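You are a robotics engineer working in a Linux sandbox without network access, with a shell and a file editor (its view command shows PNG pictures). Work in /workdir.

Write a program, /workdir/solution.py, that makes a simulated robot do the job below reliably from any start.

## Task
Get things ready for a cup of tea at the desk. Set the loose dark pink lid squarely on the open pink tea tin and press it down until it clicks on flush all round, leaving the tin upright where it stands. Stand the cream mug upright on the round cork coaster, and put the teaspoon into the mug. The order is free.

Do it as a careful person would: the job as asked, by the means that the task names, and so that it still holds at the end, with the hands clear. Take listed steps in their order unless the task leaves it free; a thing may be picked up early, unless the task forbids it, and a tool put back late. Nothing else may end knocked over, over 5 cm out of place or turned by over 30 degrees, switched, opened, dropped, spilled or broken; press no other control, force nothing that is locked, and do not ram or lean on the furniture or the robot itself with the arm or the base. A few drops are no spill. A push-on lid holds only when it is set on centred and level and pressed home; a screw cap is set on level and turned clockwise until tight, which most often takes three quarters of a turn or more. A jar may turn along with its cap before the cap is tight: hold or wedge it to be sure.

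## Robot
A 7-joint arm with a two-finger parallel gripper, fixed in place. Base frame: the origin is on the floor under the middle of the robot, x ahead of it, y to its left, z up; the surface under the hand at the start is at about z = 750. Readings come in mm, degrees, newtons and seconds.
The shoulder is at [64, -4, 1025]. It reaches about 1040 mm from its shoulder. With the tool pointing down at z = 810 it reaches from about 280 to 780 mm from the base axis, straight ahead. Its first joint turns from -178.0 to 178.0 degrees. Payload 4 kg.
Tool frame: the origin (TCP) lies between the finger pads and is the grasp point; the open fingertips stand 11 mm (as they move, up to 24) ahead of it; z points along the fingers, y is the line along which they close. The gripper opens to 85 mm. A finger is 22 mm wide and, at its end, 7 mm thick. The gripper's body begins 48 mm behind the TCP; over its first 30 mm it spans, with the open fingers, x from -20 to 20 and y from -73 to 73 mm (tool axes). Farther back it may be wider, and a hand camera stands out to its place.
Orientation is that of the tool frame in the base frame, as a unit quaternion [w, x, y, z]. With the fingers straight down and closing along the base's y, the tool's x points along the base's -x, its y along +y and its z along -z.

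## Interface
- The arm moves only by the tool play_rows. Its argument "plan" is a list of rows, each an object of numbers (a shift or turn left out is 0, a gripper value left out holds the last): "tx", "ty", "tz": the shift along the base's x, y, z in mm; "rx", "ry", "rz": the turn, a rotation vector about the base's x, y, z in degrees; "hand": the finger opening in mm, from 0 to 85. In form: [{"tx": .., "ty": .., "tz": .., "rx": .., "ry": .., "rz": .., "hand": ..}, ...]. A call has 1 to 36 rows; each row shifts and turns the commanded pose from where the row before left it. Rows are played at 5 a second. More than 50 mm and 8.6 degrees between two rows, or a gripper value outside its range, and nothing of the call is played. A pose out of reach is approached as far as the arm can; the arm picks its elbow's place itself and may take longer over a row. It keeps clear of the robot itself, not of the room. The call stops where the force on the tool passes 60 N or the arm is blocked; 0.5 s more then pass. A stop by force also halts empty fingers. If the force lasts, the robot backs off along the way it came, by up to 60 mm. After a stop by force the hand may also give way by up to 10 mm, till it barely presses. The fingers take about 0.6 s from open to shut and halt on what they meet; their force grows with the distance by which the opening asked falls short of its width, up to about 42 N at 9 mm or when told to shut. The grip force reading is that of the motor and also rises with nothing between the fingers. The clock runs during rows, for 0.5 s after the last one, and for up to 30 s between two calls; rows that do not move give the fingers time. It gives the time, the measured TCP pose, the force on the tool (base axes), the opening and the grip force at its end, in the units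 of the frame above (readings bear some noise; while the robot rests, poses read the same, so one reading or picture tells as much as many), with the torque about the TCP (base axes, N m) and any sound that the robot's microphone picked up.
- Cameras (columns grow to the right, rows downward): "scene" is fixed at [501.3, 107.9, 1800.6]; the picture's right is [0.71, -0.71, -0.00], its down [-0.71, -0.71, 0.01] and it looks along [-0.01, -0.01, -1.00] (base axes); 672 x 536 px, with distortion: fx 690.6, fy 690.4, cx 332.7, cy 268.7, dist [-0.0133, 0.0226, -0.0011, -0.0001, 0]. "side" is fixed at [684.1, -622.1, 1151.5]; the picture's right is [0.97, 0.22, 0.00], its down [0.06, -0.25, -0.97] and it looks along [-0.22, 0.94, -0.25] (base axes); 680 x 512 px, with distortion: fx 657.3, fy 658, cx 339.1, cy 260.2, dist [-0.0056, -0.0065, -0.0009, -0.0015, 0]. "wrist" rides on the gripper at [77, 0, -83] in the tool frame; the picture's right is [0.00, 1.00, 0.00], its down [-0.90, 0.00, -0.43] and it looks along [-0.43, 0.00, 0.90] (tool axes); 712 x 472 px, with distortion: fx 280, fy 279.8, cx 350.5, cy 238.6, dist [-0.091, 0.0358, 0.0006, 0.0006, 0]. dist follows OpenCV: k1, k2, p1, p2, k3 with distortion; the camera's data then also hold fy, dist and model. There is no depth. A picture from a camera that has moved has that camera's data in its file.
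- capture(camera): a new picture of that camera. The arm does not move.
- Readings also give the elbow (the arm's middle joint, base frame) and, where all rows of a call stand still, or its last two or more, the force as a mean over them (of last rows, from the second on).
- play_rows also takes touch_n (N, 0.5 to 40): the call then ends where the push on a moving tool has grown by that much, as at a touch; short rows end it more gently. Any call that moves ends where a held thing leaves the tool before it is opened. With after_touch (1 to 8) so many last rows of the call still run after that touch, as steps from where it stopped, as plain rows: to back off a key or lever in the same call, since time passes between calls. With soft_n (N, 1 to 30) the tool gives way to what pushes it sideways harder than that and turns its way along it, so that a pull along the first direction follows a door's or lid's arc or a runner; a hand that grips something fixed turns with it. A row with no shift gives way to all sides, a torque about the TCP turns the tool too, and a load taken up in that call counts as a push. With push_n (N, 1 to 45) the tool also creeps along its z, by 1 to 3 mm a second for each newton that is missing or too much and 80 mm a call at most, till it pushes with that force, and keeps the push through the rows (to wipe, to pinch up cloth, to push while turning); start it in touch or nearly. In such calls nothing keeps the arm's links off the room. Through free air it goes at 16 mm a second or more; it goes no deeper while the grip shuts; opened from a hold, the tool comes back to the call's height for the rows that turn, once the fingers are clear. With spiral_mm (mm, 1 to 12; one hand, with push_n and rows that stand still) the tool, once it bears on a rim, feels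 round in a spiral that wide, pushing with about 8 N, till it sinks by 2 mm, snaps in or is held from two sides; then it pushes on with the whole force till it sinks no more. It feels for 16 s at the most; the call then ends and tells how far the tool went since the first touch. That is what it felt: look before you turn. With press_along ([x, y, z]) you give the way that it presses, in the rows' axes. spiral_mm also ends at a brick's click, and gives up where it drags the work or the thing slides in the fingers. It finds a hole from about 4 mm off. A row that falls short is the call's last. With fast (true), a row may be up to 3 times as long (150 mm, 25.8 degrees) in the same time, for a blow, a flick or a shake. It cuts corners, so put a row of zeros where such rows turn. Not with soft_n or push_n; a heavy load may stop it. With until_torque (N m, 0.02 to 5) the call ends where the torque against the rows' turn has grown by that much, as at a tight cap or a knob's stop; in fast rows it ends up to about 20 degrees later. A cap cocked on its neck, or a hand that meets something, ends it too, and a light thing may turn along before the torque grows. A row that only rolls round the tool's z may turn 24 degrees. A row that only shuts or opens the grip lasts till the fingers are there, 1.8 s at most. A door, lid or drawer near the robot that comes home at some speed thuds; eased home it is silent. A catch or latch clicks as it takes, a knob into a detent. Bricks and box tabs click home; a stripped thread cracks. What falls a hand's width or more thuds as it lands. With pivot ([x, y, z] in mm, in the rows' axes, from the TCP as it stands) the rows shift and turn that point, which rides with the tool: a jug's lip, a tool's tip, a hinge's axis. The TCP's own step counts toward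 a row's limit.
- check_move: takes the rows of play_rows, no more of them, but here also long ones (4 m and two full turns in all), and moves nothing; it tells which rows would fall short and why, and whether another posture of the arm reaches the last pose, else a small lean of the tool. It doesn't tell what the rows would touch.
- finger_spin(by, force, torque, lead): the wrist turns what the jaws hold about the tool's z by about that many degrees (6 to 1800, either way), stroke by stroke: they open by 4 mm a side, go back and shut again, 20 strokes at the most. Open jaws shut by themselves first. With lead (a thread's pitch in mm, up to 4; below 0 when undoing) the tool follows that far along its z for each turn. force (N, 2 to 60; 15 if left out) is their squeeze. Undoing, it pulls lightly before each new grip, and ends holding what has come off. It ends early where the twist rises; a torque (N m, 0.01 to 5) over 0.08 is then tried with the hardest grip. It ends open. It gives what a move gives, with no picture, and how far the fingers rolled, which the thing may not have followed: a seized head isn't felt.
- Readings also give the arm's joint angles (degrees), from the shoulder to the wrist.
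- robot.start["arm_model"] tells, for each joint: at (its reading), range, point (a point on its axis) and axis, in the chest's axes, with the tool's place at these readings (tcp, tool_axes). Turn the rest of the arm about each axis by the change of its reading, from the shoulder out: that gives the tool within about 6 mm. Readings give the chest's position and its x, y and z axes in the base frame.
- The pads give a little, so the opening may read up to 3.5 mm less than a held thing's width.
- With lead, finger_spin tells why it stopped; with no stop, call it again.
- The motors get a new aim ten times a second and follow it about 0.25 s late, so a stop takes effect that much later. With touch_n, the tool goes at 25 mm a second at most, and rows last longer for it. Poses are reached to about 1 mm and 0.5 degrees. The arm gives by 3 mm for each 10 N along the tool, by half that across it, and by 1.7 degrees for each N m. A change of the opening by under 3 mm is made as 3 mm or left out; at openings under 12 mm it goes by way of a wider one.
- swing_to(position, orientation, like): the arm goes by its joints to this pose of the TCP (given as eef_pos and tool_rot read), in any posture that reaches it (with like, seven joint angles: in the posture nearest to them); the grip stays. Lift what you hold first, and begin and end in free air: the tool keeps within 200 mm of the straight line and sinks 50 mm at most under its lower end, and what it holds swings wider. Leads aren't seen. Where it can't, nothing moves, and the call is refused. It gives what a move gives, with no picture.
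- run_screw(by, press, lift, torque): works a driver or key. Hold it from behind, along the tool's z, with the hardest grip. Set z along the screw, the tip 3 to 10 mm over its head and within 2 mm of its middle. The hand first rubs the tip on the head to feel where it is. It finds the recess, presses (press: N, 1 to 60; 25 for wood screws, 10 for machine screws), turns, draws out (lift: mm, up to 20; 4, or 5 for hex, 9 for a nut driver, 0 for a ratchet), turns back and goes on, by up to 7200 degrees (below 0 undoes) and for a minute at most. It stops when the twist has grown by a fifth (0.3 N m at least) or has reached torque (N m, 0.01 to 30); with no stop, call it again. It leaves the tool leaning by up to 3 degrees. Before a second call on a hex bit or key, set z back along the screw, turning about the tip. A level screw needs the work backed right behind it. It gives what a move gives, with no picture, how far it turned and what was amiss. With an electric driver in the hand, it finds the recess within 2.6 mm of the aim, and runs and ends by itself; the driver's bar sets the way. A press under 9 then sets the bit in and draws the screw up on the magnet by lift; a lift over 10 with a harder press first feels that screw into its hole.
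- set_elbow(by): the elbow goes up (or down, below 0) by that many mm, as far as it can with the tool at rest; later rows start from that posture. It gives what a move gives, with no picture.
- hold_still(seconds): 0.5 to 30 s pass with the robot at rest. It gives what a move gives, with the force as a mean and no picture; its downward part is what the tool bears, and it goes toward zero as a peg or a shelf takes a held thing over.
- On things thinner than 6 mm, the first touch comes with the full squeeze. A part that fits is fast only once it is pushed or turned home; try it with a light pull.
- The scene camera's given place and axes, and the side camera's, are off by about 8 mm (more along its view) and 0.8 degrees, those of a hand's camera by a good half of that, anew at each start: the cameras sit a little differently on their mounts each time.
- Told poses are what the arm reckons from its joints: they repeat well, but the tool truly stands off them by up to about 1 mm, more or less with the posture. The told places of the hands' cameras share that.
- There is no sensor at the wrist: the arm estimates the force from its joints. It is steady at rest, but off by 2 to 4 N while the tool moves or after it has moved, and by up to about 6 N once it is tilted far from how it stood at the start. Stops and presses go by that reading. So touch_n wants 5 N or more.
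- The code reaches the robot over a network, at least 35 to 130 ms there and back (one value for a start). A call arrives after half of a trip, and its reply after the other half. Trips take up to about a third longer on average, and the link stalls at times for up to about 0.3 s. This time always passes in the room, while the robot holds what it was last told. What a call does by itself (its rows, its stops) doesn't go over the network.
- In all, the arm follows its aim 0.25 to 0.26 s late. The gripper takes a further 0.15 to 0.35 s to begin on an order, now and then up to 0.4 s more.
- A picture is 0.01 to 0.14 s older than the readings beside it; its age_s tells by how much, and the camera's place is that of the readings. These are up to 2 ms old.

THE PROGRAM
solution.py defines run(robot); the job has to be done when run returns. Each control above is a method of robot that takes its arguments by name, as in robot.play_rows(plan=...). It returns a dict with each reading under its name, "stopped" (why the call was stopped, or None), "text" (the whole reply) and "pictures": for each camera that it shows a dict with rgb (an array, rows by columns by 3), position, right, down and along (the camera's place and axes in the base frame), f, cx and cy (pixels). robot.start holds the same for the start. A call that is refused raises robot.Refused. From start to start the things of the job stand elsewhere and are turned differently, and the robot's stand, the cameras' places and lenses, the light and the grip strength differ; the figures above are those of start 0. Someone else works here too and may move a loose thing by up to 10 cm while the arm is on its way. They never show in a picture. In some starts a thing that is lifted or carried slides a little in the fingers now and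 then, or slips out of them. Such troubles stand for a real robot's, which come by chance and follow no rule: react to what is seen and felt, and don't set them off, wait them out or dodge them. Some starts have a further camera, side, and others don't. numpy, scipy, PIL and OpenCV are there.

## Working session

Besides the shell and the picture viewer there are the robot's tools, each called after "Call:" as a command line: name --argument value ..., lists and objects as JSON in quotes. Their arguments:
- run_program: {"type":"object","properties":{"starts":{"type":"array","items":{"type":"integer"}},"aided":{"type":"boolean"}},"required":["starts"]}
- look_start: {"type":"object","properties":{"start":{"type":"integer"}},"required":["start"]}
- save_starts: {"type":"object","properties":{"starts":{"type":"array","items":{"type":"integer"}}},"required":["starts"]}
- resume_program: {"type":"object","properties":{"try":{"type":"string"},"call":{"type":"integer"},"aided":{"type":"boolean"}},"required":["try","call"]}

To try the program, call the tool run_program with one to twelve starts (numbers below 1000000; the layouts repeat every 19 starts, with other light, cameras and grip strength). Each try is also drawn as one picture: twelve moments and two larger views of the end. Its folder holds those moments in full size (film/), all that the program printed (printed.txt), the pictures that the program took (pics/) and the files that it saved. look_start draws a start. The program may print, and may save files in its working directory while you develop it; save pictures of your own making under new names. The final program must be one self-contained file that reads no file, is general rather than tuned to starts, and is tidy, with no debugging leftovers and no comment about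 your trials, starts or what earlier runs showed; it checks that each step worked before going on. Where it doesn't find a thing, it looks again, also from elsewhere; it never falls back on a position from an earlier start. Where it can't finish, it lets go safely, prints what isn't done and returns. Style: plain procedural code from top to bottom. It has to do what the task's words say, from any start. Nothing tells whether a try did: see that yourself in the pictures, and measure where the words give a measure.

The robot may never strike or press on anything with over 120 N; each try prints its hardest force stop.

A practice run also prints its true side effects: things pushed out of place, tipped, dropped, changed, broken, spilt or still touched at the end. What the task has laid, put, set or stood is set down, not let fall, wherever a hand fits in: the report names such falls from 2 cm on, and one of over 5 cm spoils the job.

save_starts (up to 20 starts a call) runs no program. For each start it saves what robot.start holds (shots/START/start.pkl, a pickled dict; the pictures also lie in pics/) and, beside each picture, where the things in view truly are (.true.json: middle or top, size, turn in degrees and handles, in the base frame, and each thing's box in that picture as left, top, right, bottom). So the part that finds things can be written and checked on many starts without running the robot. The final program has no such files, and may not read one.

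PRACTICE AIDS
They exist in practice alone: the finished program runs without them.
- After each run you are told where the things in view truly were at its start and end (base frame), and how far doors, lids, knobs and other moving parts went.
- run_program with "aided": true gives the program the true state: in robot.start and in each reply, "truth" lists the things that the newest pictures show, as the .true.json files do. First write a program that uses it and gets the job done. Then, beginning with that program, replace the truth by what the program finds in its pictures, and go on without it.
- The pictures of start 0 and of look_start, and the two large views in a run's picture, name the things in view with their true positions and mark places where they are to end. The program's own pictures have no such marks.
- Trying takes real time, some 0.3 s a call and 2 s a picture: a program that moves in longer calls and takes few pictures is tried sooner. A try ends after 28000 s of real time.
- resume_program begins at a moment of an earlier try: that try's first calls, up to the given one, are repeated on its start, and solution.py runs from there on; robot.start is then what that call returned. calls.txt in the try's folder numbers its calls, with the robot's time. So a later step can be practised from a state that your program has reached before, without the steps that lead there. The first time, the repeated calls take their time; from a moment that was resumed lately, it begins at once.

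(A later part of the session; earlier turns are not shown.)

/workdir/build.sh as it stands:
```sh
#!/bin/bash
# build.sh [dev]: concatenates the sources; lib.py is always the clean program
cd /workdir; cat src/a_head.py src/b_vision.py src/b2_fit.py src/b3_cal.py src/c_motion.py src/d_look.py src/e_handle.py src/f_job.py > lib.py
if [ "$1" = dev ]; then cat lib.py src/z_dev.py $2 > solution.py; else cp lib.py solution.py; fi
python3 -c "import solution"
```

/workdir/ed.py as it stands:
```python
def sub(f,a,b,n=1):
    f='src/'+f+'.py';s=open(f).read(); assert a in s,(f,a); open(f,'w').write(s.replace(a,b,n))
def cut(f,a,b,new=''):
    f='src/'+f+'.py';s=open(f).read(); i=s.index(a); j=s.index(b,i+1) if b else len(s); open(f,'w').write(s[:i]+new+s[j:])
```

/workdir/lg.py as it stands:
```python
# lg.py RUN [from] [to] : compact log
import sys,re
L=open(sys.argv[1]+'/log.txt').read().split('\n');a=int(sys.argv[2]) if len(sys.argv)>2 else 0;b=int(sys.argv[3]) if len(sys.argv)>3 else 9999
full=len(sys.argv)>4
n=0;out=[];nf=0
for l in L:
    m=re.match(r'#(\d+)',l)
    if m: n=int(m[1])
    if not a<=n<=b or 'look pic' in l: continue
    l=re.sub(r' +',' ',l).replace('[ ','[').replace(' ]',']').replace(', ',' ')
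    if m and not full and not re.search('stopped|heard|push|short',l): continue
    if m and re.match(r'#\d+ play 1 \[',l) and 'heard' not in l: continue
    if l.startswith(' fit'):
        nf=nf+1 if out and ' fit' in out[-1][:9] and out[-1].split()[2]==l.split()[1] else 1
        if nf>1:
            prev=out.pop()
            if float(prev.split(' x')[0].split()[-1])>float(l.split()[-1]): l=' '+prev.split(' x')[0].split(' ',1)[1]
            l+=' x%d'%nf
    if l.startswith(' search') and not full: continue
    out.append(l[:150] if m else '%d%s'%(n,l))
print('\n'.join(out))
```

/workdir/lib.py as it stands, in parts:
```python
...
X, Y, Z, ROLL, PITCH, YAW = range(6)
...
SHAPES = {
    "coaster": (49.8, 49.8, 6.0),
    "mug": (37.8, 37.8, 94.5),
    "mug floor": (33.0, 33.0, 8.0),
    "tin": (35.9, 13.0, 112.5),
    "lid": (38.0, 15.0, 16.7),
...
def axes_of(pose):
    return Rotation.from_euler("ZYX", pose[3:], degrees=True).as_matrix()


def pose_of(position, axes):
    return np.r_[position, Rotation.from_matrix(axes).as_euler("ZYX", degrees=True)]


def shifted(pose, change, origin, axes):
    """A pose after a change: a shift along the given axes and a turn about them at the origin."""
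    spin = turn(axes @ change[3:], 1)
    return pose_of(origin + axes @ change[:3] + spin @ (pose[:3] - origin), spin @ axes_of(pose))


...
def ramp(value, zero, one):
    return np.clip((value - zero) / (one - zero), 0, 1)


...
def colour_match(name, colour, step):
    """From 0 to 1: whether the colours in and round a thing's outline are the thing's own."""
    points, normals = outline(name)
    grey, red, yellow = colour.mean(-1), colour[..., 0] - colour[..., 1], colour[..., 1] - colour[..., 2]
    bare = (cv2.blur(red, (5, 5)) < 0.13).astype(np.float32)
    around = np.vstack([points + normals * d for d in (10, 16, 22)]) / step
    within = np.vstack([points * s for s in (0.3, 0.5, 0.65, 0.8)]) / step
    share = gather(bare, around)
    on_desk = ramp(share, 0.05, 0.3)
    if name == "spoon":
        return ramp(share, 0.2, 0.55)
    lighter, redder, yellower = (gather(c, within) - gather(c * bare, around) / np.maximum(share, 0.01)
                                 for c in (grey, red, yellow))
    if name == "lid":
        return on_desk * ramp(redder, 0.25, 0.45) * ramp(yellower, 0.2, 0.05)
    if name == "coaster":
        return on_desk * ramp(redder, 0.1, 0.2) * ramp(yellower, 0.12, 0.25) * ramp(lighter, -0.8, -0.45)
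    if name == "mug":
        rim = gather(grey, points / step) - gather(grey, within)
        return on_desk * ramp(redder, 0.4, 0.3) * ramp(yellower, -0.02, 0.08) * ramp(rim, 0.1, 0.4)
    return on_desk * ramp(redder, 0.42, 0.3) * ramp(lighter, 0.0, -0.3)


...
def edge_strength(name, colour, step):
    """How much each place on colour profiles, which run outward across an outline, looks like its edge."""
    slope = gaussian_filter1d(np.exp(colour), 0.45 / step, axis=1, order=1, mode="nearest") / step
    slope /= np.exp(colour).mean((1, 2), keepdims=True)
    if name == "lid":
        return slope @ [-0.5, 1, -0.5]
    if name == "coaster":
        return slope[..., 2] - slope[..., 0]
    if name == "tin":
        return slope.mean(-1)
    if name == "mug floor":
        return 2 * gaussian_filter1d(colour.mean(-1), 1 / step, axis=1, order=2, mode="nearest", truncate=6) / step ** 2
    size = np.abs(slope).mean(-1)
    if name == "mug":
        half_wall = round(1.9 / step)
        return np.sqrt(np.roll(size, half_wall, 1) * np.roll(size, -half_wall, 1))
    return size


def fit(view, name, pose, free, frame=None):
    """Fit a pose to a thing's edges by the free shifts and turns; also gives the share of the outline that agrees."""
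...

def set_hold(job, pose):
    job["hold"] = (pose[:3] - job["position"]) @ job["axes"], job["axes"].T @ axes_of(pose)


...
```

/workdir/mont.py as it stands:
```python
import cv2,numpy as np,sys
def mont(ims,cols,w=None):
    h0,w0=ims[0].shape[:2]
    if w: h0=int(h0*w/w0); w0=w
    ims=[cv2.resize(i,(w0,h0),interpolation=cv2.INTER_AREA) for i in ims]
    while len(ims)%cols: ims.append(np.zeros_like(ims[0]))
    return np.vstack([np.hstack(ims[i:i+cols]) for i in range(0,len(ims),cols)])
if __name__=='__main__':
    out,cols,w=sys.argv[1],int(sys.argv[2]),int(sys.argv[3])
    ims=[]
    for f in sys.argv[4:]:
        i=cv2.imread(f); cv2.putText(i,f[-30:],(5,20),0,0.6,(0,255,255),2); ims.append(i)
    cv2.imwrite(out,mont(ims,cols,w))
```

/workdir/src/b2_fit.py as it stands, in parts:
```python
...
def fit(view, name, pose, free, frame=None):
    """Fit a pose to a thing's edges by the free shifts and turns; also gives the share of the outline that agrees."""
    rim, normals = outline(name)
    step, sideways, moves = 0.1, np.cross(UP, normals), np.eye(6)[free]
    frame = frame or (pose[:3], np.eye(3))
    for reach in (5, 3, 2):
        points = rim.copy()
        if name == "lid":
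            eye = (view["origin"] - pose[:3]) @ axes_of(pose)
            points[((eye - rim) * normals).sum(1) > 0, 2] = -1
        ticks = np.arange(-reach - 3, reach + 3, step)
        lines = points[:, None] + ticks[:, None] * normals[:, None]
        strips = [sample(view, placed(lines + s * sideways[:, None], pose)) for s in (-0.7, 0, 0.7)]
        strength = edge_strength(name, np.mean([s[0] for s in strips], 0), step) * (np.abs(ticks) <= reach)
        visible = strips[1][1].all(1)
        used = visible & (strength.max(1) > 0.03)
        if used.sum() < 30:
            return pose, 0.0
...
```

Call:
resume_program --try "010_start9" --call 46 --aided true

```text
start 9: the program ran to its end; ended at 147 s after 64 calls; force stops 0; side effects: tea tin/cap is still touched; picture: runs/012_start9/film.png
truly, at the start (base frame, mm): tea tin middle [417.0, 276.0, 806.0], turned 106.0 degrees; mug middle [822.0, -127.0, 797.0], turned 170.0 degrees; coaster middle [641.0, 225.0, 753.0], turned -88.0 degrees; teaspoon middle [444.0, 594.0, 757.0], turned -29.0 degrees; wide desk drawer key middle [480.0, 178.0, 685.0], turned to -0.0 degrees (shut 0.0, open 90.0)
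truly, at the end (base frame, mm): tea tin middle [405.0, 287.0, 806.0], turned 108.0 degrees; mug middle [822.0, -127.0, 797.0], turned 170.0 degrees; coaster middle [641.0, 225.0, 753.0], turned -88.0 degrees; teaspoon middle [444.0, 594.0, 757.0], turned -29.0 degrees; lid middle [422.0, 270.0, 895.0], turned -74.0 degrees; wide desk drawer key middle [480.0, 178.0, 685.0], turned to -0.0 degrees (shut 0.0, open 90.0); memory stick middle [572.0, 482.0, 754.0], turned 25.0 degrees; mouse battery cover middle [665.0, 449.0, 777.0], turned -37.0 degrees; pen middle [728.0, 375.0, 755.0], turned 35.0 degrees; eraser middle [565.0, 557.0, 755.0], turned -37.0 degrees; mouse middle [679.0, 467.0, 759.0], turned -37.0 degrees; left mouse button middle [683.0, 496.0, 775.0], slid to -0.0 (shut 0.0, open 1.0); scroll wheel middle [696.0, 489.0, 773.0], turned to 0.0 degrees (shut 0.0, open 360.0); right mouse button middle [705.0, 479.0, 775.0], slid to -0.0 (shut 0.0, open 1.0); wide desk drawer middle [276.0, 588.0, 636.0], slid to 0.0 (shut 0.0, open 340.0)
truly, parts that move: wide desk drawer key turns from 0 (shut) to 90 (open) degrees: -0 at the start, -0 to -0 on the way, -0 at the end; left mouse button slides from 0 (shut) to 1 (open) mm: -0 at the start, -0 to -0 on the way, -0 at the end; scroll wheel turns from 0 (shut) to 360 (open) degrees: 0 at the start, 0 to 0 on the way, 0 at the end; right mouse button slides from 0 (shut) to 1 (open) mm: -0 at the start, -0 to -0 on the way, -0 at the end; wide desk drawer slides from 0 (shut) to 340 (open) mm: 0 at the start, 0 to 0 on the way, 0 at the end; notebook cover turns from 0 (shut) to 170 (open) degrees: -0 at the start, -0 to -0 on the way, -0 at the end
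(0, 0, 0) True 8.7 1.1 [([417.0, 276.0], 106.0, 0)]
(2, 0, 0) True 8.4 1.1 [([420.0, 275.0], 106.0, 0)]
(-2, 0, 0) True 9.1 0.5 [([416.0, 276.0], 106.0, 0)]
(0, 2, 0) True 9.2 3.1 [([418.0, 278.0], 105.0, 0)]
(0, -2, 0) False 12.8 12.8 [([413.0, 280.0], 108.0, 0)]
(0, 0, 2.5) False 20.7 20.7 [([413.0, 280.0], 108.0, 0)]
(0, 0, -2.5) False 20.9 20.9 [([413.0, 280.0], 108.0, 0)]
(3, 0, 0) False 18.4 18.4 [([409.0, 283.0], 108.0, 0)]
(-3, 0, 0) False 18.6 18.6 [([405.0, 286.0], 108.0, 0)]
(0, 3, 0) False 23.4 23.4 [([405.0, 287.0], 108.0, 0)]
(0, -3, 0) False 23.2 23.2 [([405.0, 287.0], 108.0, 0)]
```

```bash
cd /workdir && cat > held.py <<'E'
import pickle,glob,numpy as np
def held(name):
    out=[]
    for f in sorted(glob.glob('runs/0*/views.pkl')):
        for v in pickle.load(open(f,'rb')):
            if v.get('load')==name: v['tag']=f.split('/')[1].replace('_start','/')+':%d'%v['n']; out.append(v)
    return out
E
cat > t40.py <<'E'
from held import *; import cv2
from mont import mont
from PIL import Image
V=held('lid'); print(len(V),[v['tag'] for v in V])
ims=[]
seen=set()
for v in V[::-1]:
    s=v['tag'].split(':')[0].split('/')[1]
    if s in seen: continue
    seen.add(s)
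    c=v['rgb'][150:430,200:500]; l=np.log(cv2.GaussianBlur(c.astype(np.float32),(0,0),.7)+12)
    p=(l[...,0]+l[...,2])/2-l[...,1]
    g=cv2.applyColorMap(np.clip((p+.1)/.4*255,0,255).astype(np.uint8),cv2.COLORMAP_TURBO)[...,::-1]
    ims+= [np.ascontiguousarray(c),np.ascontiguousarray(g)]
m=mont(ims,6,300);(m if hasattr(m,'save') else Image.fromarray(m)).save('v/a.png')
E
python3 t40.py
```

```text
42 ['007/3:38', '007/3:42', '007/3:45', '007/3:63', '008/0:33', '008/0:36', '008/0:39', '008/1:36', '008/1:39', '008/1:42', '009/2:51', '009/2:54', '009/2:57', '009/4:60', '009/4:63', '009/4:66', '009/4:86', '009/4:89', '009/4:92', '009/5:48', '009/5:51', '009/5:54', '010/6:56', '010/6:59', '010/7:46', '010/7:49', '010/7:52', '010/7:55', '010/7:79', '010/7:82', '010/7:85', '010/7:88', '010/7:91', '010/7:94', '010/8:55', '010/8:58', '010/8:61', '010/8:64', '010/8:86', '010/8:89', '010/9:44', '010/9:47']
```

View /workdir/v/a.png

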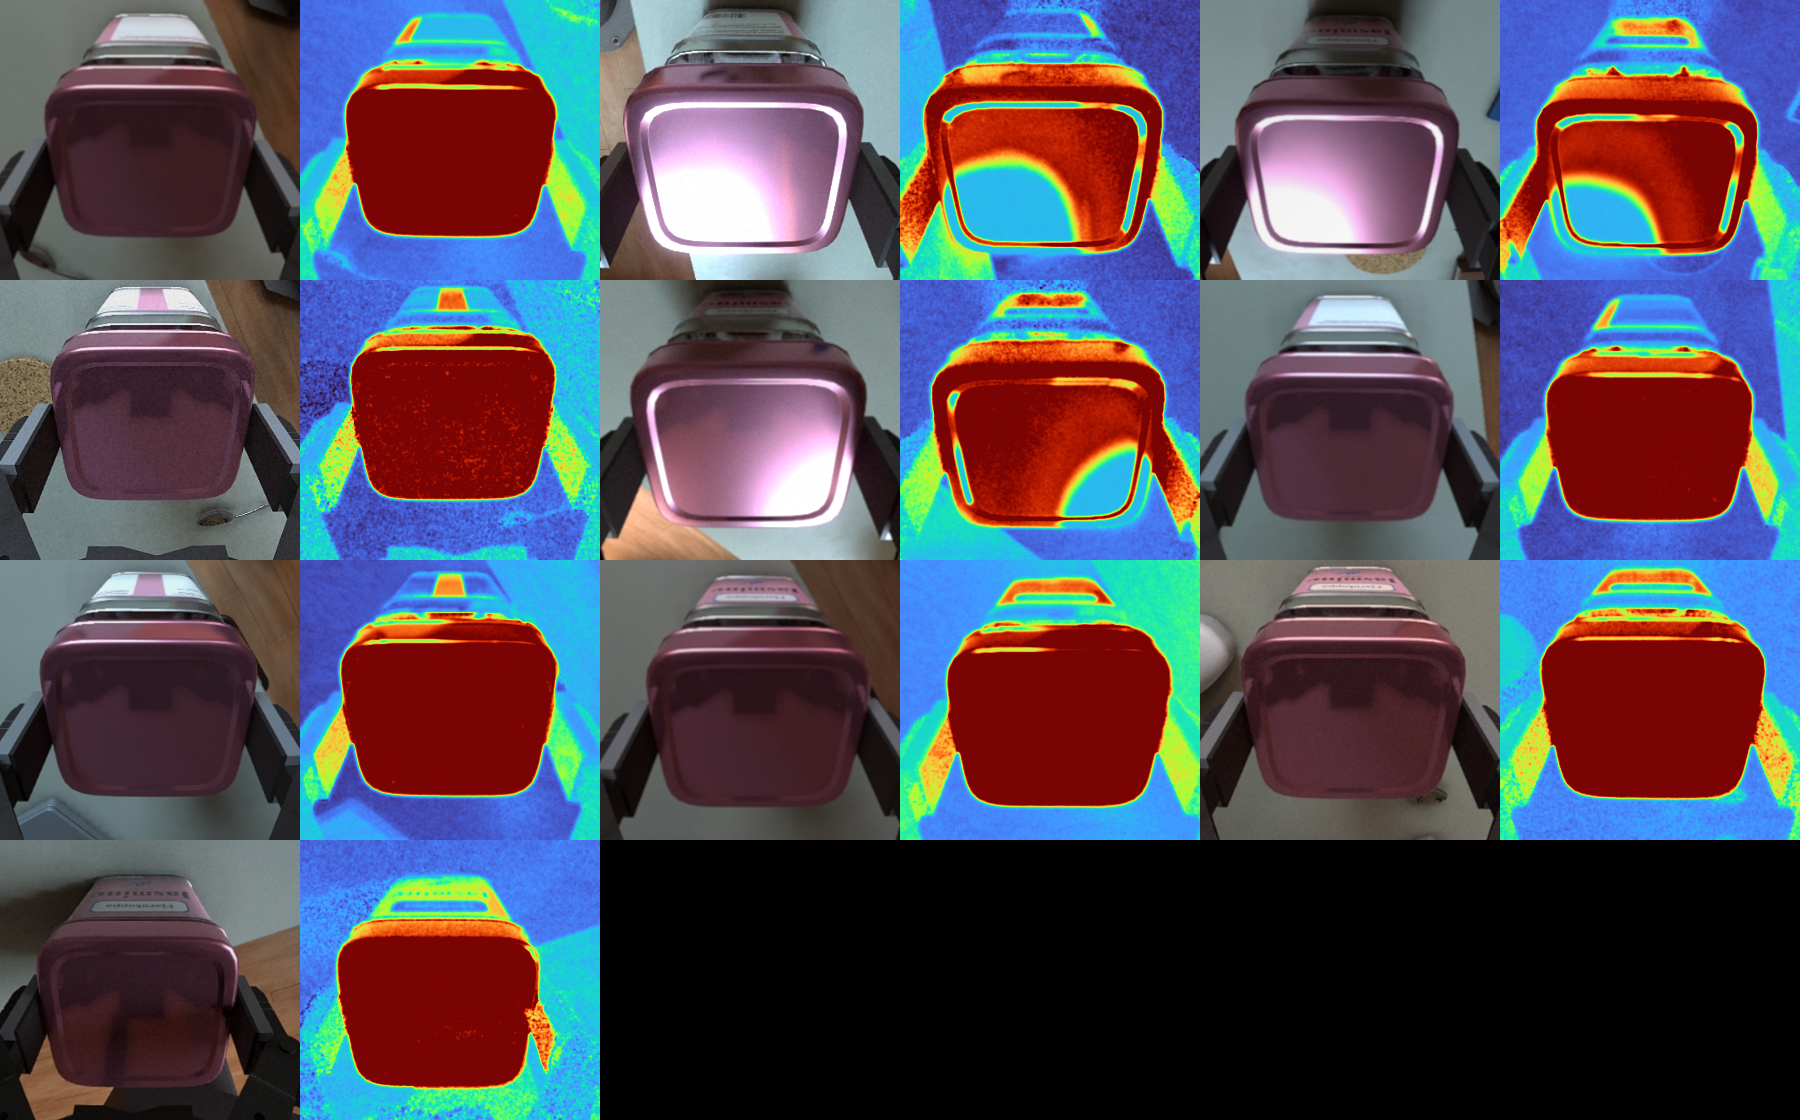

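```bash
cd /workdir && cat > t41.py <<'E'
import os; os.environ['OMP_NUM_THREADS']='1'
from held import *; import lib; from lib import *
from scipy.ndimage import uniform_filter1d, shift as nshift
np.set_printoptions(precision=1,suppress=True,linewidth=200)
old=lib.edge_strength
def es(name,colour,step):
    s=old(name,colour,step)
    if name!='lid': return s
    pink=gaussian_filter1d(colour@[.5,-1,.5],0.5/step,axis=1,mode='nearest')
    beyond=pink[:,np.minimum(np.arange(pink.shape[1])+round(2/step),pink.shape[1]-1)]-pink[:,-10:].mean(1,keepdims=True)
    return s*ramp(beyond,0.08,0.03)*1.5
import sys
if len(sys.argv)>1: lib.edge_strength=es
for v in held('lid'):
    if v['tag'].startswith('007/3:6'): continue
    p,a,w=v['hand']; nominal=pose_of(p+a[:,2]*15,a@np.diag([1,-1,-1]))
    pinch=(p+a[:,2]*7,a); res=[]
    for swing,ahead,out in product((0,9,-9,18,-18),(0,7,-7),(0,7)):
        pose,share=fit(v,'lid',shifted(nominal,np.r_[ahead,0,out,0,swing,0],*pinch),[X,Y,Z,PITCH,YAW],pinch)
        h=(pose[:3]-p)@a; e=Rotation.from_matrix(np.diag([1,-1,-1])@a.T@axes_of(pose)).as_euler('YXZ',degrees=True)
        res.append(np.r_[h[[0,2]],e[0],share*100])
    res=np.array(res); good=np.abs(res[:,2])<4
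    print(v['tag'],res[0],res[res[:,3].argmax()],'bad %.0f'%res[~good,3].max(initial=0),good.sum())
E
python3 t41.py > /tmp/a.txt & python3 t41.py n > /tmp/b.txt; wait; paste -d'|' <(cut -d' ' -f1- /tmp/a.txt| sed -E 's/\[[^]]*\] //' | tr -s ' ') <(cut -d' ' -f2- /tmp/b.txt | tr -s ' ')
```

```text
007/3:38 [ 0.1 16.7 1.1 97.3] bad 69 15|[ 0.1 16.7 1.2 96.4] [ 0. 16.9 1.3 97.3] bad 74 16
007/3:42 [ 0.1 16.7 1.4 97.3] bad 78 14|[ 0.1 16.7 1.4 97.3] [ 0.1 16.7 1.4 97.3] bad 83 12
007/3:45 [ 0.6 17.2 2.2 98.2] bad 60 16|[ 0.5 17.3 2.2 98.2] [ 0.5 17.3 2.2 98.2] bad 64 16
008/0:33 [ 0.4 15.4 2.3 99.1] bad 75 19|[ 0.5 15.4 2.3 98.2] [ 0.4 15.4 2.3 99.1] bad 88 19
008/0:36 [ 0.2 15.2 2.2 90.3] bad 86 19|[ 1. 14.1 0.7 92.1] [ 0.9 14.1 0.8 94.6] bad 86 16
008/0:39 [ 0.2 15.1 2.5 91.2] bad 67 16|[ 2.7 15.2 7. 69.6] [ 0.4 15.1 3. 76.1] bad 72 7
008/1:36 [-0. 15.5 1.5 99.1] bad 65 14|[-0. 15.5 1.5 98.2] [-0. 15.5 1.5 99.1] bad 84 14
008/1:39 [ 0.1 15.4 1.7 84.8] bad 79 18|[ 0.1 15.3 1.8 88.5] [ 0.1 15.3 1.8 88.5] bad 80 21
008/1:42 [ 0.1 15.4 2. 90.3] bad 72 14|[ 0.5 15.5 2.7 96.5] [ 0.4 15.3 3.5 99.1] bad 73 17
009/2:51 [ 0.2 14.5 2. 98.2] bad 84 11|[ 0.3 14.3 1.9 95.5] [ 0.3 14.4 2. 99.1] bad 72 12
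009/2:54 [-0.6 16.5 5.6 87.7] bad 88 19|[ 0.6 14.5 2.4 88.5] [ 0.6 14.6 2.6 92. ] bad 85 23
009/2:57 [ 0.4 14.4 2.3 85.8] bad 75 19|[ 2.8 14.3 6.3 76.3] [ 2.4 14.5 4.7 83.9] bad 84 11
009/4:60 [-1.9 15.3 -0.1 98.2] bad 83 22|[-2. 15. 1. 97.3] [ -2.4 15.5 1.6 100. ] bad 50 24
009/4:63 [-2. 15.4 -0.2 99.1] bad 78 22|[-1.8 15.2 1.4 95.5] [-1.8 15.1 1.4 96.4] bad 48 23
009/4:66 [-2.8 15.2 -0.8 85.6] bad 75 16|[-1.4 16.9 6.8 70.5] [-1.3 15.6 3.5 86.6] bad 84 11
009/4:86 [-1.2 15.9 1.3 95.5] bad 84 22|[-1.1 15.7 1. 94.6] [-1.2 15.9 1.4 96.4] bad 84 23
009/4:89 [-1.5 15.9 0.7 94.6] bad 76 21|[-1.2 15.8 0.9 93.7] [-1. 16. 0.1 95.5] bad 47 25
009/4:92 [-1.8 15.9 0.1 88.4] bad 69 16|[-0.5 16.1 2.6 83.8] [-0.4 16.1 2.6 84.7] bad 76 20
009/5:48 [ 0.3 14.5 2. 86. ] bad 79 12|[ 0.2 14.5 2.1 87.7] [ 0.1 14.7 2.7 89.5] bad 71 14
009/5:51 [-0.4 15. 2.6 85.8] bad 69 11|[-0.2 14.7 2.1 86.7] [-0.4 14.9 2.5 91.1] bad 77 14
009/5:54 [-0.1 15. 2.3 84.1] bad 75 11|[ 0.1 14.9 2.6 77.9] [ 0.1 14.9 2.7 79.5] bad 68 13
010/6:56 [ 0.1 20.3 1.1 83.5] bad 83 21|[ 0.4 20.2 1.6 93. ] [ 0.4 20.3 1.8 93.9] bad 87 21
010/6:59 [-0. 21. 2.4 87.7] bad 86 18|[ 0.1 20.9 2.4 94.7] [ 0. 21.1 2.6 98.2] bad 86 18
010/7:46 [-1.5 14.7 1.9 80.2] bad 75 9|[-1.2 14.4 1.3 80.2] [-1.3 14.4 1.6 83.9] bad 73 14
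010/7:49 [-11.1 16.5 -10.9 76.3] bad 76 13|[-0.4 18.4 7.1 65.8] [-8.7 18.7 -4.1 71.9] bad 72 6
010/7:52 [-1. 12.4 43.3 87.5] bad 88 5|[-1.8 18.6 29.1 75.4] [-0.9 12.1 43.8 94.6] bad 95 6
010/7:55 [-1.3 12.3 43.7 93.8] bad 94 8|[-2.1 21.2 24.3 73.9] [-1.4 12.4 43.4 93.6] bad 94 7
010/7:79 [-1.3 15.8 1.4 77.5] bad 75 13|[-0.7 16.3 -1.7 71.4] [-1.3 15.7 1.4 83.9] bad 83 14
010/7:82 [-1.4 15.8 1.4 77.7] bad 74 13|[-0.7 16.2 -1.8 72.3] [-1.4 15.7 1.4 83.8] bad 78 14
010/7:85 [-5.3 22.5 6.4 78.3] bad 78 11|[-1.2 15.7 1.1 75.9] [-5.3 22.5 6.9 81.2] bad 81 14
010/7:88 [-0.7 15.5 1.4 88.4] bad 79 13|[-0.7 15.5 1.5 91.1] [-0.7 15.5 1.5 93.8] bad 80 17
010/7:91 [-1.2 15.8 1.3 90.2] bad 82 11|[-1.1 15.6 1.2 92.9] [-1.1 15.7 1.3 95.5] bad 79 15
010/7:94 [-1.1 15.9 1.6 82.1] bad 75 13|[-1. 16. 1.9 69.9] [-1. 15.9 2. 73.2] bad 70 13
010/8:55 [-3. 21.6 4.7 75.7] bad 76 11|[ 0.3 16.6 -1.9 71.9] [-0.2 15.7 1.3 79.8] bad 76 12
010/8:58 [-2.6 28.4 4.6 77.9] bad 78 14|[ 0.3 22.4 2.4 74.8] [-3.3 21.9 -9.8 79.1] bad 79 16
010/8:61 [ 0.5 22.7 0.5 97.4] bad 82 10|[ 0.4 22.4 1.6 84.2] [ 0.5 22.6 1.1 92.1] bad 80 13
010/8:64 [ 0.3 22.6 0.9 99.1] bad 81 10|[ 0.3 22.5 1.1 98.2] [ 0.3 22.5 1.1 98.2] bad 82 10
010/8:86 [ 0.5 15.6 1.4 76.3] bad 75 9|[ 0.5 15.5 1.4 82.5] [ 0.5 15.5 1.7 85.1] bad 75 14
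010/8:89 [-2.3 21.5 4.6 81.9] bad 82 9|[ 0.9 16.5 -1.6 74.6] [-0.1 2.2 41.6 80. ] bad 80 11
010/9:44 [-0. 19.3 1.8 89.5] bad 72 21|[ 0.2 18.9 1.2 92. ] [ 0.5 19.1 0.7 98.2] bad 74 24
010/9:47 [-0. 19.7 2. 84.1] bad 69 17|[ 0.4 19.6 2.5 97.3] [ 0.3 19.5 3.8 98.2] bad 70 21
```

```bash
cd /workdir && cat > t42.py <<'E'
exec(open('t41.py').read().split("for v in held")[0])
last=None
for v in held('lid'):
    if v['tag'].startswith(('007/3:6','010/7:5','010/7:8')): continue
    p,a,w=v['hand']; nominal=pose_of(p+a[:,2]*15,a@np.diag([1,-1,-1]))
    pinch=(p+a[:,2]*7,a); res=[]
    for out in (0,4,8,12):
        pose,share=fit(v,'lid',shifted(nominal,np.r_[0,0,out,0,0,0],*pinch),[X,Y,Z,YAW],pinch)
        h=(pose[:3]-p)@a
        res.append('%.1f,%.1f:%.0f'%(h[0],h[2],share*100))
    print(v['tag'],'%.1f,%.1f'%tuple(((v['held'][:3]-p)@a)[[0,2]]),*res)
E
python3 t42.py > /tmp/a.txt & python3 t42.py n > /tmp/b.txt; wait; paste -d'|' /tmp/a.txt <(cut -d' ' -f3- /tmp/b.txt) | awk 'NR%2==0 || NR>21'
```

```text
007/3:42 -0.1,17.6 0.7,15.8:99 0.7,15.8:99 0.7,15.8:99 0.7,15.8:99|0.8,15.7:99 0.8,15.7:99 0.8,15.7:99 -3.1,25.1:58
008/0:33 -0.4,17.0 1.4,13.8:88 1.4,13.8:88 1.4,13.8:88 1.4,13.9:88|1.4,13.8:88 1.4,13.8:88 1.4,13.8:88 1.4,13.9:88
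008/0:39 0.9,14.5 0.9,13.5:81 0.9,13.5:81 0.8,13.6:81 0.8,13.6:82|1.1,13.4:66 1.2,13.4:68 3.4,16.6:40 3.5,16.8:36
008/1:39 -0.1,16.2 0.1,14.6:87 0.1,14.6:88 0.1,14.6:88 0.2,14.6:86|0.3,14.5:87 0.3,14.5:87 0.3,14.5:85 0.5,14.4:89
009/2:51 0.1,16.3 1.1,13.1:89 1.1,13.1:90 -1.8,20.9:60 1.0,13.3:90|1.1,13.0:88 1.1,13.0:89 -1.7,20.8:65 1.1,13.1:91
009/2:57 0.1,15.0 0.4,13.4:86 0.4,13.4:85 0.4,13.4:86 1.4,13.1:81|1.8,12.6:71 1.7,12.6:69 1.7,13.7:58 4.0,14.0:46
009/4:63 -2.2,15.9 -2.1,14.8:86 -2.2,14.8:87 -2.1,14.8:86 -2.1,14.8:86|-1.5,14.5:94 -1.5,14.5:93 -1.5,14.4:96 -1.6,14.9:95
009/4:86 -0.5,14.8 -0.6,15.0:94 -0.6,15.0:94 -0.6,15.0:94 -0.6,15.0:94|-0.6,15.0:95 -0.6,15.0:95 -0.6,15.0:96 -0.6,15.0:95
009/4:92 -1.7,16.4 -1.8,15.8:89 -1.7,15.8:89 -1.7,15.8:89 -1.7,15.8:86|0.1,14.7:79 -0.0,14.7:80 -0.0,14.7:79 -0.3,15.2:82
009/5:51 0.2,15.1 0.5,13.8:74 -1.7,19.9:65 -1.7,19.9:66 -1.8,20.1:67|0.7,13.4:76 0.5,13.8:78 -0.7,17.2:59 -0.6,17.1:58
010/6:56 -0.0,14.9 -0.7,20.4:85 -0.6,20.4:84 -0.6,20.3:85 -0.7,20.4:85|0.6,19.5:94 0.6,19.5:94 0.6,19.5:93 0.5,19.6:92
010/6:59 0.0,20.2 0.3,19.9:84 0.2,19.9:84 0.3,19.9:85 0.2,19.9:82|0.8,19.5:82 0.8,19.5:84 0.8,19.5:84 0.8,19.5:83
010/7:46 0.1,14.4 -0.6,13.5:77 -2.2,17.6:60 -0.6,13.6:79 0.1,19.7:40|-0.6,13.5:78 -0.6,13.6:81 -0.6,13.6:81 0.4,19.1:38
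010/7:49 -1.2,14.4 -0.1,14.1:73 -1.3,17.1:60 -2.2,18.4:65 -0.7,21.8:50|2.4,13.6:59 1.7,16.0:60 0.8,19.8:40 -0.6,21.8:50
010/7:79 -0.9,15.9 -0.8,15.2:74 -2.1,18.3:65 -2.7,19.3:71 -4.6,24.2:53|-0.7,15.0:80 -0.8,15.2:77 -2.1,18.3:68 -2.1,18.4:65
010/7:91 -0.9,15.9 -0.5,14.8:84 -3.6,22.1:64 -3.6,22.1:64 -4.1,23.0:71|-0.5,14.7:88 -0.5,14.8:88 -2.9,20.6:63 -0.6,15.0:90
010/7:94 -1.1,15.7 -0.5,15.3:75 -0.7,15.7:75 -1.6,18.2:66 -1.5,17.9:69|-0.2,15.1:61 -0.5,15.9:67 0.9,17.2:57 -0.7,17.2:62
010/8:55 -0.1,15.9 0.2,15.4:73 -0.9,18.4:66 -1.0,18.7:67 -2.0,21.5:58|0.2,15.3:77 0.2,15.3:76 -0.9,18.4:65 -1.2,19.2:68
010/8:58 0.3,16.6 0.2,23.0:68 0.2,23.4:70 -0.4,24.8:66 -0.4,24.8:66|0.6,23.5:66 1.1,21.0:64 0.5,24.0:72 0.5,24.0:72
010/8:61 -10.5,23.4 0.7,22.5:95 0.7,22.5:95 0.7,22.6:94 0.7,22.5:95|0.7,22.3:95 0.7,22.3:96 0.7,22.3:95 0.7,22.3:95
010/8:64 -6.7,17.8 0.6,22.3:97 0.6,22.3:97 0.6,22.3:97 0.6,22.4:97|0.6,22.1:97 0.6,22.1:97 0.6,22.1:98 0.6,22.1:98
010/8:86 0.3,15.8 0.9,15.1:75 0.9,15.1:76 -0.2,18.4:63 -2.4,24.0:52|1.1,14.6:75 1.1,14.6:75 0.1,17.6:63 -2.1,23.2:63
010/8:89 0.5,15.6 0.2,17.6:70 0.1,17.7:71 0.0,17.9:69 -2.5,24.5:50|0.7,16.0:63 0.7,17.2:67 0.8,17.1:67 0.8,17.1:67
010/9:44 -0.9,14.8 -0.3,18.8:82 -0.3,18.8:86 -0.4,18.8:84 -0.4,18.8:84|0.3,18.4:88 0.4,18.4:88 0.3,18.4:88 0.3,18.4:88
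010/9:47 -0.2,18.9 -1.1,19.7:80 -1.2,19.7:80 -1.2,19.7:79 -1.2,19.7:79|1.2,18.1:89 1.2,18.1:88 1.2,18.1:89 1.2,18.2:88
```

```bash
cd /workdir && cat > t40.py <<'E'
from held import *; import cv2
from mont import mont
from PIL import Image
V={v['tag']:v for v in held('lid')}
ims=[]
for t in ('010/7:49','010/8:58','009/5:51'):
    c=V[t]['rgb'][340:420,230:470]; l=np.log(cv2.GaussianBlur(c.astype(np.float32),(0,0),.7)+12)
    p=(l[...,0]+l[...,2])/2-l[...,1]
    g=cv2.applyColorMap(np.clip((p+.1)/.3*255,0,255).astype(np.uint8),cv2.COLORMAP_TURBO)[...,::-1]
    ims+= [np.ascontiguousarray(c),np.ascontiguousarray(g)]
m=mont(ims,2,720);(m if hasattr(m,'save') else Image.fromarray(m)).save('v/a.png')
E
python3 t40.py
```

```text
(no output)
```

View /workdir/v/a.png

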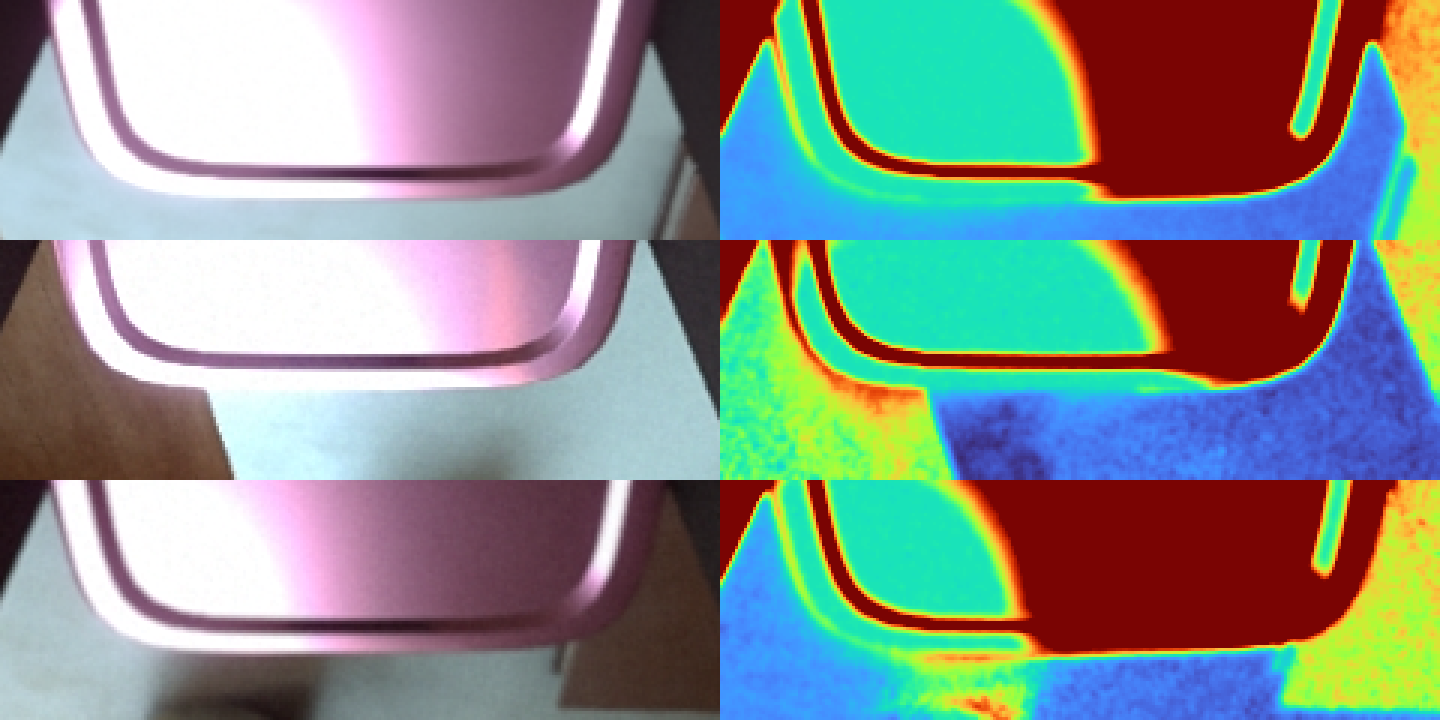

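```bash
cd /workdir && python3 - <<'E'
from ed import *
sub('b2_fit','''    slope = gaussian_filter1d(np.exp(colour), 0.45 / step, axis=1, order=1, mode="nearest") / step
    slope /= np.exp(colour).mean((1, 2), keepdims=True)
    if name == "lid":
        return slope @ [-0.5, 1, -0.5]
''','''    if name == "lid":
        pink_or_glare = ramp(colour @ [0.5, -1, 0.5], -0.1, 0.3) + 0.75 * ramp(np.exp(colour[..., 0]), 225, 255)
        return -0.4 * gaussian_filter1d(np.minimum(pink_or_glare, 1), 0.6 / step, axis=1, order=1, mode="nearest") / step
    slope = gaussian_filter1d(np.exp(colour), 0.45 / step, axis=1, order=1, mode="nearest") / step
    slope /= np.exp(colour).mean((1, 2), keepdims=True)
''')
import pickle,glob,numpy as np
fr=[]
for f in sorted(glob.glob('runs/0*/views.pkl')):
    V=pickle.load(open(f,'rb'))
    if V: fr.append((f[5:16],round(max((v['rgb'][...,0]>220).mean() for v in V),3)))
print(fr)
print(sorted([round((pickle.load(open(f'shots/{s}/start.pkl','rb'))['pictures']['wrist']['rgb'][...,0]>220).mean(),3) for s in range(80)])[-8:])
E
./build.sh dev; python3 t41.py > /tmp/a.txt & python3 t42.py > /tmp/b.txt; wait; tr -s ' ' < /tmp/a.txt; tail -19 /tmp/b.txt
```

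```text
[('007_start3/', np.float64(0.001)), ('008_start0/', np.float64(0.042)), ('008_start1/', np.float64(0.033)), ('009_start2/', np.float64(0.061)), ('009_start4/', np.float64(0.002)), ('009_start5/', np.float64(0.081)), ('010_start6/', np.float64(0.062)), ('010_start7/', np.float64(0.046)), ('010_start8/', np.float64(0.073)), ('010_start9/', np.float64(0.002))]
[np.float64(0.06), np.float64(0.061), np.float64(0.064), np.float64(0.065), np.float64(0.067), np.float64(0.087), np.float64(0.135), np.float64(0.14)]
007/3:38 [ 0.2 16.6 0.6 92.7] [ 0.1 16.7 0.8 93.7] bad 85 18
007/3:42 [-0. 16.7 2. 96.4] [-0. 16.7 2. 96.4] bad 63 18
007/3:45 [ 0.7 17.3 2.6 97.3] [ 0.7 17.3 2.4 99.1] bad 84 18
008/0:33 [ 0.3 15.6 2.2 97.4] [ 0.3 15.6 2.2 99.1] bad 60 21
008/0:36 [ 0.9 14. 0.3 84.2] [-0. 15.4 2.1 87.5] bad 82 20
008/0:39 [ 2.6 15.3 6.8 80.9] [-1.3 15.3 0.7 85.7] bad 82 6
008/1:36 [-0.2 15.6 1.5 92. ] [-0.2 15.6 1.5 94.6] bad 66 19
008/1:39 [ 0.1 15.5 1.8 82.1] [ 0.2 15.5 2. 83.9] bad 72 20
008/1:42 [ 0.6 15.7 3.1 96.5] [ 0.6 15.8 3.3 99.1] bad 81 20
009/2:51 [-0.1 14.9 2.2 93.8] [-0.2 15. 2.4 97.3] bad 80 18
009/2:54 [ 0.4 14.8 2.3 85. ] [ 0.4 14.7 2.3 86.6] bad 86 20
009/2:57 [ 0.9 14.8 3.6 79.6] [ 0.9 14.8 3.6 81.4] bad 81 20
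009/4:60 [-2.2 15.4 1.4 86.6] [-2.6 16. 2. 91. ] bad 74 22
009/4:63 [-3.6 15.7 -0.7 82. ] [-2.5 15.8 1.3 93.8] bad 83 21
009/4:66 [-1.6 16. 3.3 88.4] [-1.7 16.5 4.4 99.1] bad 99 13
009/4:86 [-1.2 16.1 1.5 85.6] [-1.3 16.3 1.8 90.1] bad 73 22
009/4:89 [-2.8 16.4 -0.8 83. ] [-1.9 16.5 1. 93.7] bad 83 21
009/4:92 [-0.6 16.6 3.1 86.6] [-0.5 16.5 3.1 89.2] bad 88 19
009/5:48 [-0. 14.7 2.4 92. ] [-0.3 15.1 2.9 93.8] bad 68 12
009/5:51 [-0.4 14.8 1.6 93.8] [-0.5 14.9 1.6 94.7] bad 71 13
009/5:54 [-0.3 15.4 2.7 93.8] [-0.3 15.4 2.7 94.7] bad 75 13
010/6:56 [ 0.1 20.4 1.1 93.9] [ 0.1 20.4 1.1 93.9] bad 83 20
010/6:59 [ 0.3 21.3 3.2 96.5] [ 0.4 21.2 3.2 97.4] bad 85 19
010/7:46 [-1.6 14.5 1.2 92.9] [ -1.9 15. 1.7 100. ] bad 66 14
010/7:49 [-0.9 14.9 1.6 93.8] [-0.9 14.9 1.6 95.5] bad 69 13
010/7:52 [-1.5 25.2 8.2 51.7] [-1.6 12.3 43.2 93.6] bad 94 6
010/7:55 [ 2.2 33.5 -17.8 41.4] [ -1.7 12.6 44.1 100. ] bad 100 3
010/7:79 [-1.4 15.9 1.5 95.5] [ -1.6 16.1 1.8 100. ] bad 75 12
010/7:82 [-1.5 15.9 1.6 96.4] [ -1.9 16.5 2.2 100. ] bad 75 13
010/7:85 [-1.5 15.9 1.5 96.4] [ -1.8 16.3 1.9 100. ] bad 80 12
010/7:88 [-0.6 15.8 1.8 96.4] [-1. 16.3 2.4 99.1] bad 69 14
010/7:91 [-1.5 15.8 0.9 94.6] [-1.5 15.9 1. 96.4] bad 94 15
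010/7:94 [-1.2 16.4 2.4 88.4] [-1.2 16.4 2.3 89.2] bad 74 18
010/8:55 [-0.4 15.9 1.1 96.5] [-0.4 15.9 1.1 96.5] bad 71 14
010/8:58 [-0.2 22.7 1.8 90.3] [-0.2 22.7 1.8 93.8] bad 81 14
010/8:61 [ 0.3 22.7 2.1 98.2] [ 0.2 22.7 2.2 99.1] bad 72 13
010/8:64 [ 0.1 22.8 2.1 99.1] [ 0.1 22.8 2.1 99.1] bad 71 12
010/8:86 [ 0.2 15.8 1.3 94.7] [ 0.1 16. 1.6 97.4] bad 68 15
010/8:89 [ 0.3 16. 1.8 92.9] [ 0.3 16. 1.8 93.8] bad 78 11
010/9:44 [-1.2 19.2 -0.9 79.5] [ -5.2 16.9 -10.9 83.6] bad 84 20
010/9:47 [-1.5 20. -0.5 84.8] [ 0.4 20.3 3.4 94.7] bad 85 18
009/4:92 -1.7,16.4 -0.9,15.6:71 -0.8,15.4:76 -0.5,15.3:79 -0.2,16.0:81
009/5:48 -0.0,15.6 1.0,13.1:81 1.0,13.1:81 -1.8,20.7:64 0.6,14.3:76
009/5:51 0.2,15.1 0.3,13.8:89 0.3,13.7:88 -2.5,21.1:61 -2.5,21.2:58
009/5:54 -0.3,15.3 0.9,13.5:86 0.7,13.8:84 -0.1,16.6:69 -1.7,20.7:62
010/6:56 -0.0,14.9 0.3,19.9:94 0.3,19.9:94 0.3,19.9:94 0.3,19.9:94
010/6:59 0.0,20.2 1.2,19.4:87 1.3,19.3:84 1.1,19.5:86 1.0,19.5:82
010/7:46 0.1,14.4 -1.0,13.7:93 -1.0,13.7:94 -4.5,21.7:63 -4.2,21.4:62
010/7:49 -1.2,14.4 -0.1,13.7:87 -0.1,13.7:85 -3.6,21.7:66 -4.4,23.8:48
010/7:79 -0.9,15.9 -0.6,14.8:91 -0.6,14.8:90 -3.9,22.5:68 -3.8,22.5:67
010/7:91 -0.9,15.9 -1.1,15.2:96 -1.1,15.2:96 -1.1,15.2:96 -5.9,26.6:45
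010/7:94 -1.1,15.7 -0.4,14.9:80 -0.4,14.8:78 -2.2,21.2:57 -3.8,24.7:41
010/8:55 -0.1,15.9 -0.1,15.3:92 -0.1,15.3:94 -2.8,22.6:66 -3.0,23.2:57
010/8:58 0.3,16.6 0.5,21.6:83 0.4,21.6:85 0.5,21.6:85 0.4,21.8:85
010/8:61 -10.5,23.4 1.0,21.4:89 1.0,21.4:89 1.0,21.4:89 1.0,21.4:89
010/8:64 -6.7,17.8 0.8,21.6:88 0.8,21.6:88 0.8,21.6:88 0.8,21.6:89
010/8:86 0.3,15.8 0.7,15.0:93 0.7,15.0:93 -2.0,22.5:59 -2.2,22.7:66
010/8:89 0.5,15.6 1.0,14.9:83 1.0,14.9:83 -1.7,22.2:67 -1.7,22.2:68
010/9:44 -0.9,14.8 -0.2,19.0:76 -0.3,19.0:76 -0.2,18.9:77 -1.6,19.8:79
010/9:47 -0.2,18.9 -1.7,20.3:85 -1.7,20.3:85 -1.7,20.3:85 -1.7,20.3:85
```

```bash
cd /workdir && for r in runs/009_start* runs/010_start*; do echo $r; python3 lg.py $r | grep -E "set_hold (spoon|mug)" | awk '{printf "%s ", $0} END {print ""}' | sed 's/set_hold //g' | cut -c1-900; done
```

```text
runs/009_start2
81 mug [-26.7 0.2 73.6] [19.7 -0.6 154.] 83 mug [-26.6 0.9 72.8] [19.7 -0.6 154.] 86 mug [-26.7 1.1 73.] [19.7 -0.6 154.] 89 mug [-26.4 1. 73.] [19.7 -0.6 154.] 111 spoon [33.5 0.2 28.6] [4.5 -0.1 0.4] 113 spoon [34.4 0. 30.5] [7.7 -0.3 1.9] 116 spoon [33.5 -0.2 30.4] [7.5 -0.2 1.2] 119 spoon [34.5 -0.3 28.2] [4. 0.1 -0.5] 
runs/009_start4
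116 mug [-26.8 0.6 73.2] [20. 0.1 -145.1] 118 mug [-28.6 -0.3 74.8] [20. 0.1 -145.1] 121 mug [-28.8 -0.6 74.7] [20. 0.1 -145.1] 124 mug [-29.1 -0.2 74.7] [20. 0.1 -145.1] 149 spoon [34. -0.3 28.7] [5.2 0.1 0.2] 151 spoon [34.2 0.2 27.9] [3.9 0.1 -0.5] 154 spoon [34.5 0.8 28.2] [4.4 0.1 0.2] 157 spoon [34.3 0.2 28.] [4.2 0.1 -0.5] 
runs/009_start5
78 mug [-20.3 -0.8 75.2] [15.1 0.3 5.1] 80 mug [-21.4 -0.6 75.2] [15.1 0.3 5.1] 83 mug [-21.6 -0.9 75.] [15.1 0.3 5.1] 86 mug [-21.9 -1.3 75.] [15.1 0.3 5.1] 108 spoon [33.7 -0.5 29.1] [4.6 0. 0.1] 110 spoon [35. -0.4 28.3] [3.3 0. -0.2] 113 spoon [34.6 -0.2 28.8] [4. -0. 0.4] 116 spoon [35.2 -0.9 28.] [2.7 0. -0.5] 
runs/010_start6
89 mug [-38.4 -0.1 66.9] [30.1 0.1 31.5] 126 mug [-39.1 -0. 67.1] [29.9 0. 26.7] 163 mug [-38.8 -0.1 66.8] [29.8 0.1 26.3] 199 mug [-38.7 0.5 67.4] [30.3 -0.2 28.1] 236 mug [-38.6 0.3 66.3] [30.1 0.1 26.7] 276 spoon [33.9 -0.3 25.9] [-0. -0.4 0.1] 
runs/010_start7
124 mug [-33.5 -0.1 69.9] [25.1 -0.1 168.7] 139 mug [-34.4 0.2 70.4] [25.1 -0.1 168.7] 142 mug [-34.2 0.3 70.5] [25.1 -0.1 168.7] 164 spoon [-0.5 -0.5 25.] [0.1 -0.1 180.] 182 spoon [33.6 0. 28.2] [4.9 -0. 0.] 185 spoon [32.7 1.3 27.] [2.8 -0. -0.3] 188 spoon [33.2 0.7 27.4] [3.7 0. -1.] 
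runs/010_start8
119 mug [-26.2 0.5 73.] [19.9 -0.1 140.1] 136 mug [-26.6 -0.7 72.8] [19.9 0.3 141.9] 139 mug [-28.8 -0.7 72.6] [19.9 0.3 141.9] 142 mug [-29.1 -1. 72.6] [19.9 0.3 141.9] 167 spoon [33.5 0.1 28.3] [4.9 -0.2 0.4] 170 spoon [34.6 -0.4 27.2] [3.1 -0.1 -0.8] 173 spoon [34.3 -0.1 27.5] [3.6 -0.1 -0.5] 
runs/010_start9
99 mug [-27. 0.5 72.9] [20. -0.3 179.6] 102 mug [-23.5 0.1 84.] [20. -0.3 179.6] 105 mug [-23.8 0.1 84.5] [20. -0.3 179.6] 127 spoon [33.7 -0.4 28.8] [4.9 0.5 0.] 130 spoon [34. -0.2 28.4] [4.3 0.6 -1.] 133 spoon [33.8 0.3 28.2] [3.9 0.6 -0.4] 
```

```bash
cd /workdir && python3 - <<'E'
from ed import *
sub('b2_fit','ramp(np.exp(colour[..., 0]), 225, 255)','ramp(np.exp(colour[..., ::2].min(-1)), 225, 255)')
sub('b2_fit','> 0, 2] = -1','> 0, 2] = LB[0]')
E
./build.sh dev; sed -i 's/> 0, 2\] = LB\[0\]/> 0, 2] = -1/' src/b2_fit.py
cat > t43.py <<'E'
import os; os.environ['OMP_NUM_THREADS']='1'
from held import *; import lib; from lib import *
np.set_printoptions(precision=2,suppress=True,linewidth=200)
V=[v for v in held('lid') if v['tag'] in ('010/7:46','010/7:79','010/7:91','010/8:55','010/8:86','009/4:86','008/1:36','009/5:48','009/2:51')]
for half,rad,top,bot in [(38,15,16.7,-1),(38,15,16.7,0),(38,15,16.7,1),(38,15,16,0),(38,14,16.7,0),(38,16,16.7,0),(38.4,15,16.7,0),(38.4,15,16,0),(38.4,16,16,0),(38.4,15,16,1),(38.4,16,16.7,1)]:
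    SHAPES['lid']=(half,rad,top); lib.LB=[bot]; R=[]
    for v in V:
        p,a,w=v['hand']; pinch=(p+a[:,2]*7,a)
        q,s=fit(v,'lid',v['held'],[X,Y,Z,YAW],pinch); r,t=fit(v,'lid',v['held'],[X,Y,Z,PITCH,YAW],pinch)
        R.append(np.r_[((q-v['held'])[:3]@a)[[0,2]],s,Rotation.from_matrix(axes_of(r)@axes_of(v['held']).T).as_rotvec(degrees=True)@a[:,1],t])
    print((half,rad,top,bot),np.mean(R,0),np.std(R,0))
E
python3 t43.py
```

```text
(38, 15, 16.7, -1) [ 0.13 -1.05  0.9  -1.43  0.93] [0.59 0.98 0.05 0.43 0.03]
(38, 15, 16.7, 0) [ 0.55 -1.31  0.87 -1.85  0.93] [0.63 1.05 0.03 0.42 0.03]
(38, 15, 16.7, 1) [ 1.   -1.61  0.85 -2.28  0.94] [0.65 1.07 0.04 0.42 0.03]
(38, 15, 16, 0) [ 0.86 -2.22  0.86 -2.14  0.94] [0.65 1.06 0.04 0.42 0.03]
(38, 14, 16.7, 0) [ 0.37 -1.1   0.87 -2.1   0.95] [0.69 1.13 0.04 0.44 0.03]
(38, 16, 16.7, 0) [ 0.77 -1.55  0.86 -1.64  0.92] [0.55 0.91 0.03 0.43 0.03]
(38.4, 15, 16.7, 0) [-0.19 -0.55  0.87 -1.98  0.93] [0.67 1.09 0.03 0.43 0.03]
(38.4, 15, 16, 0) [ 0.13 -1.45  0.85 -2.3   0.94] [0.68 1.1  0.03 0.44 0.03]
(38.4, 16, 16, 0) [ 0.42 -1.74  0.85 -2.04  0.92] [0.53 0.91 0.04 0.43 0.03]
(38.4, 15, 16, 1) [ 0.58 -1.7   0.85 -2.77  0.94] [0.64 1.05 0.04 0.44 0.03]
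(38.4, 16, 16.7, 1) [ 0.57 -1.13  0.85 -2.17  0.93] [0.5  0.9  0.04 0.42 0.03]
```

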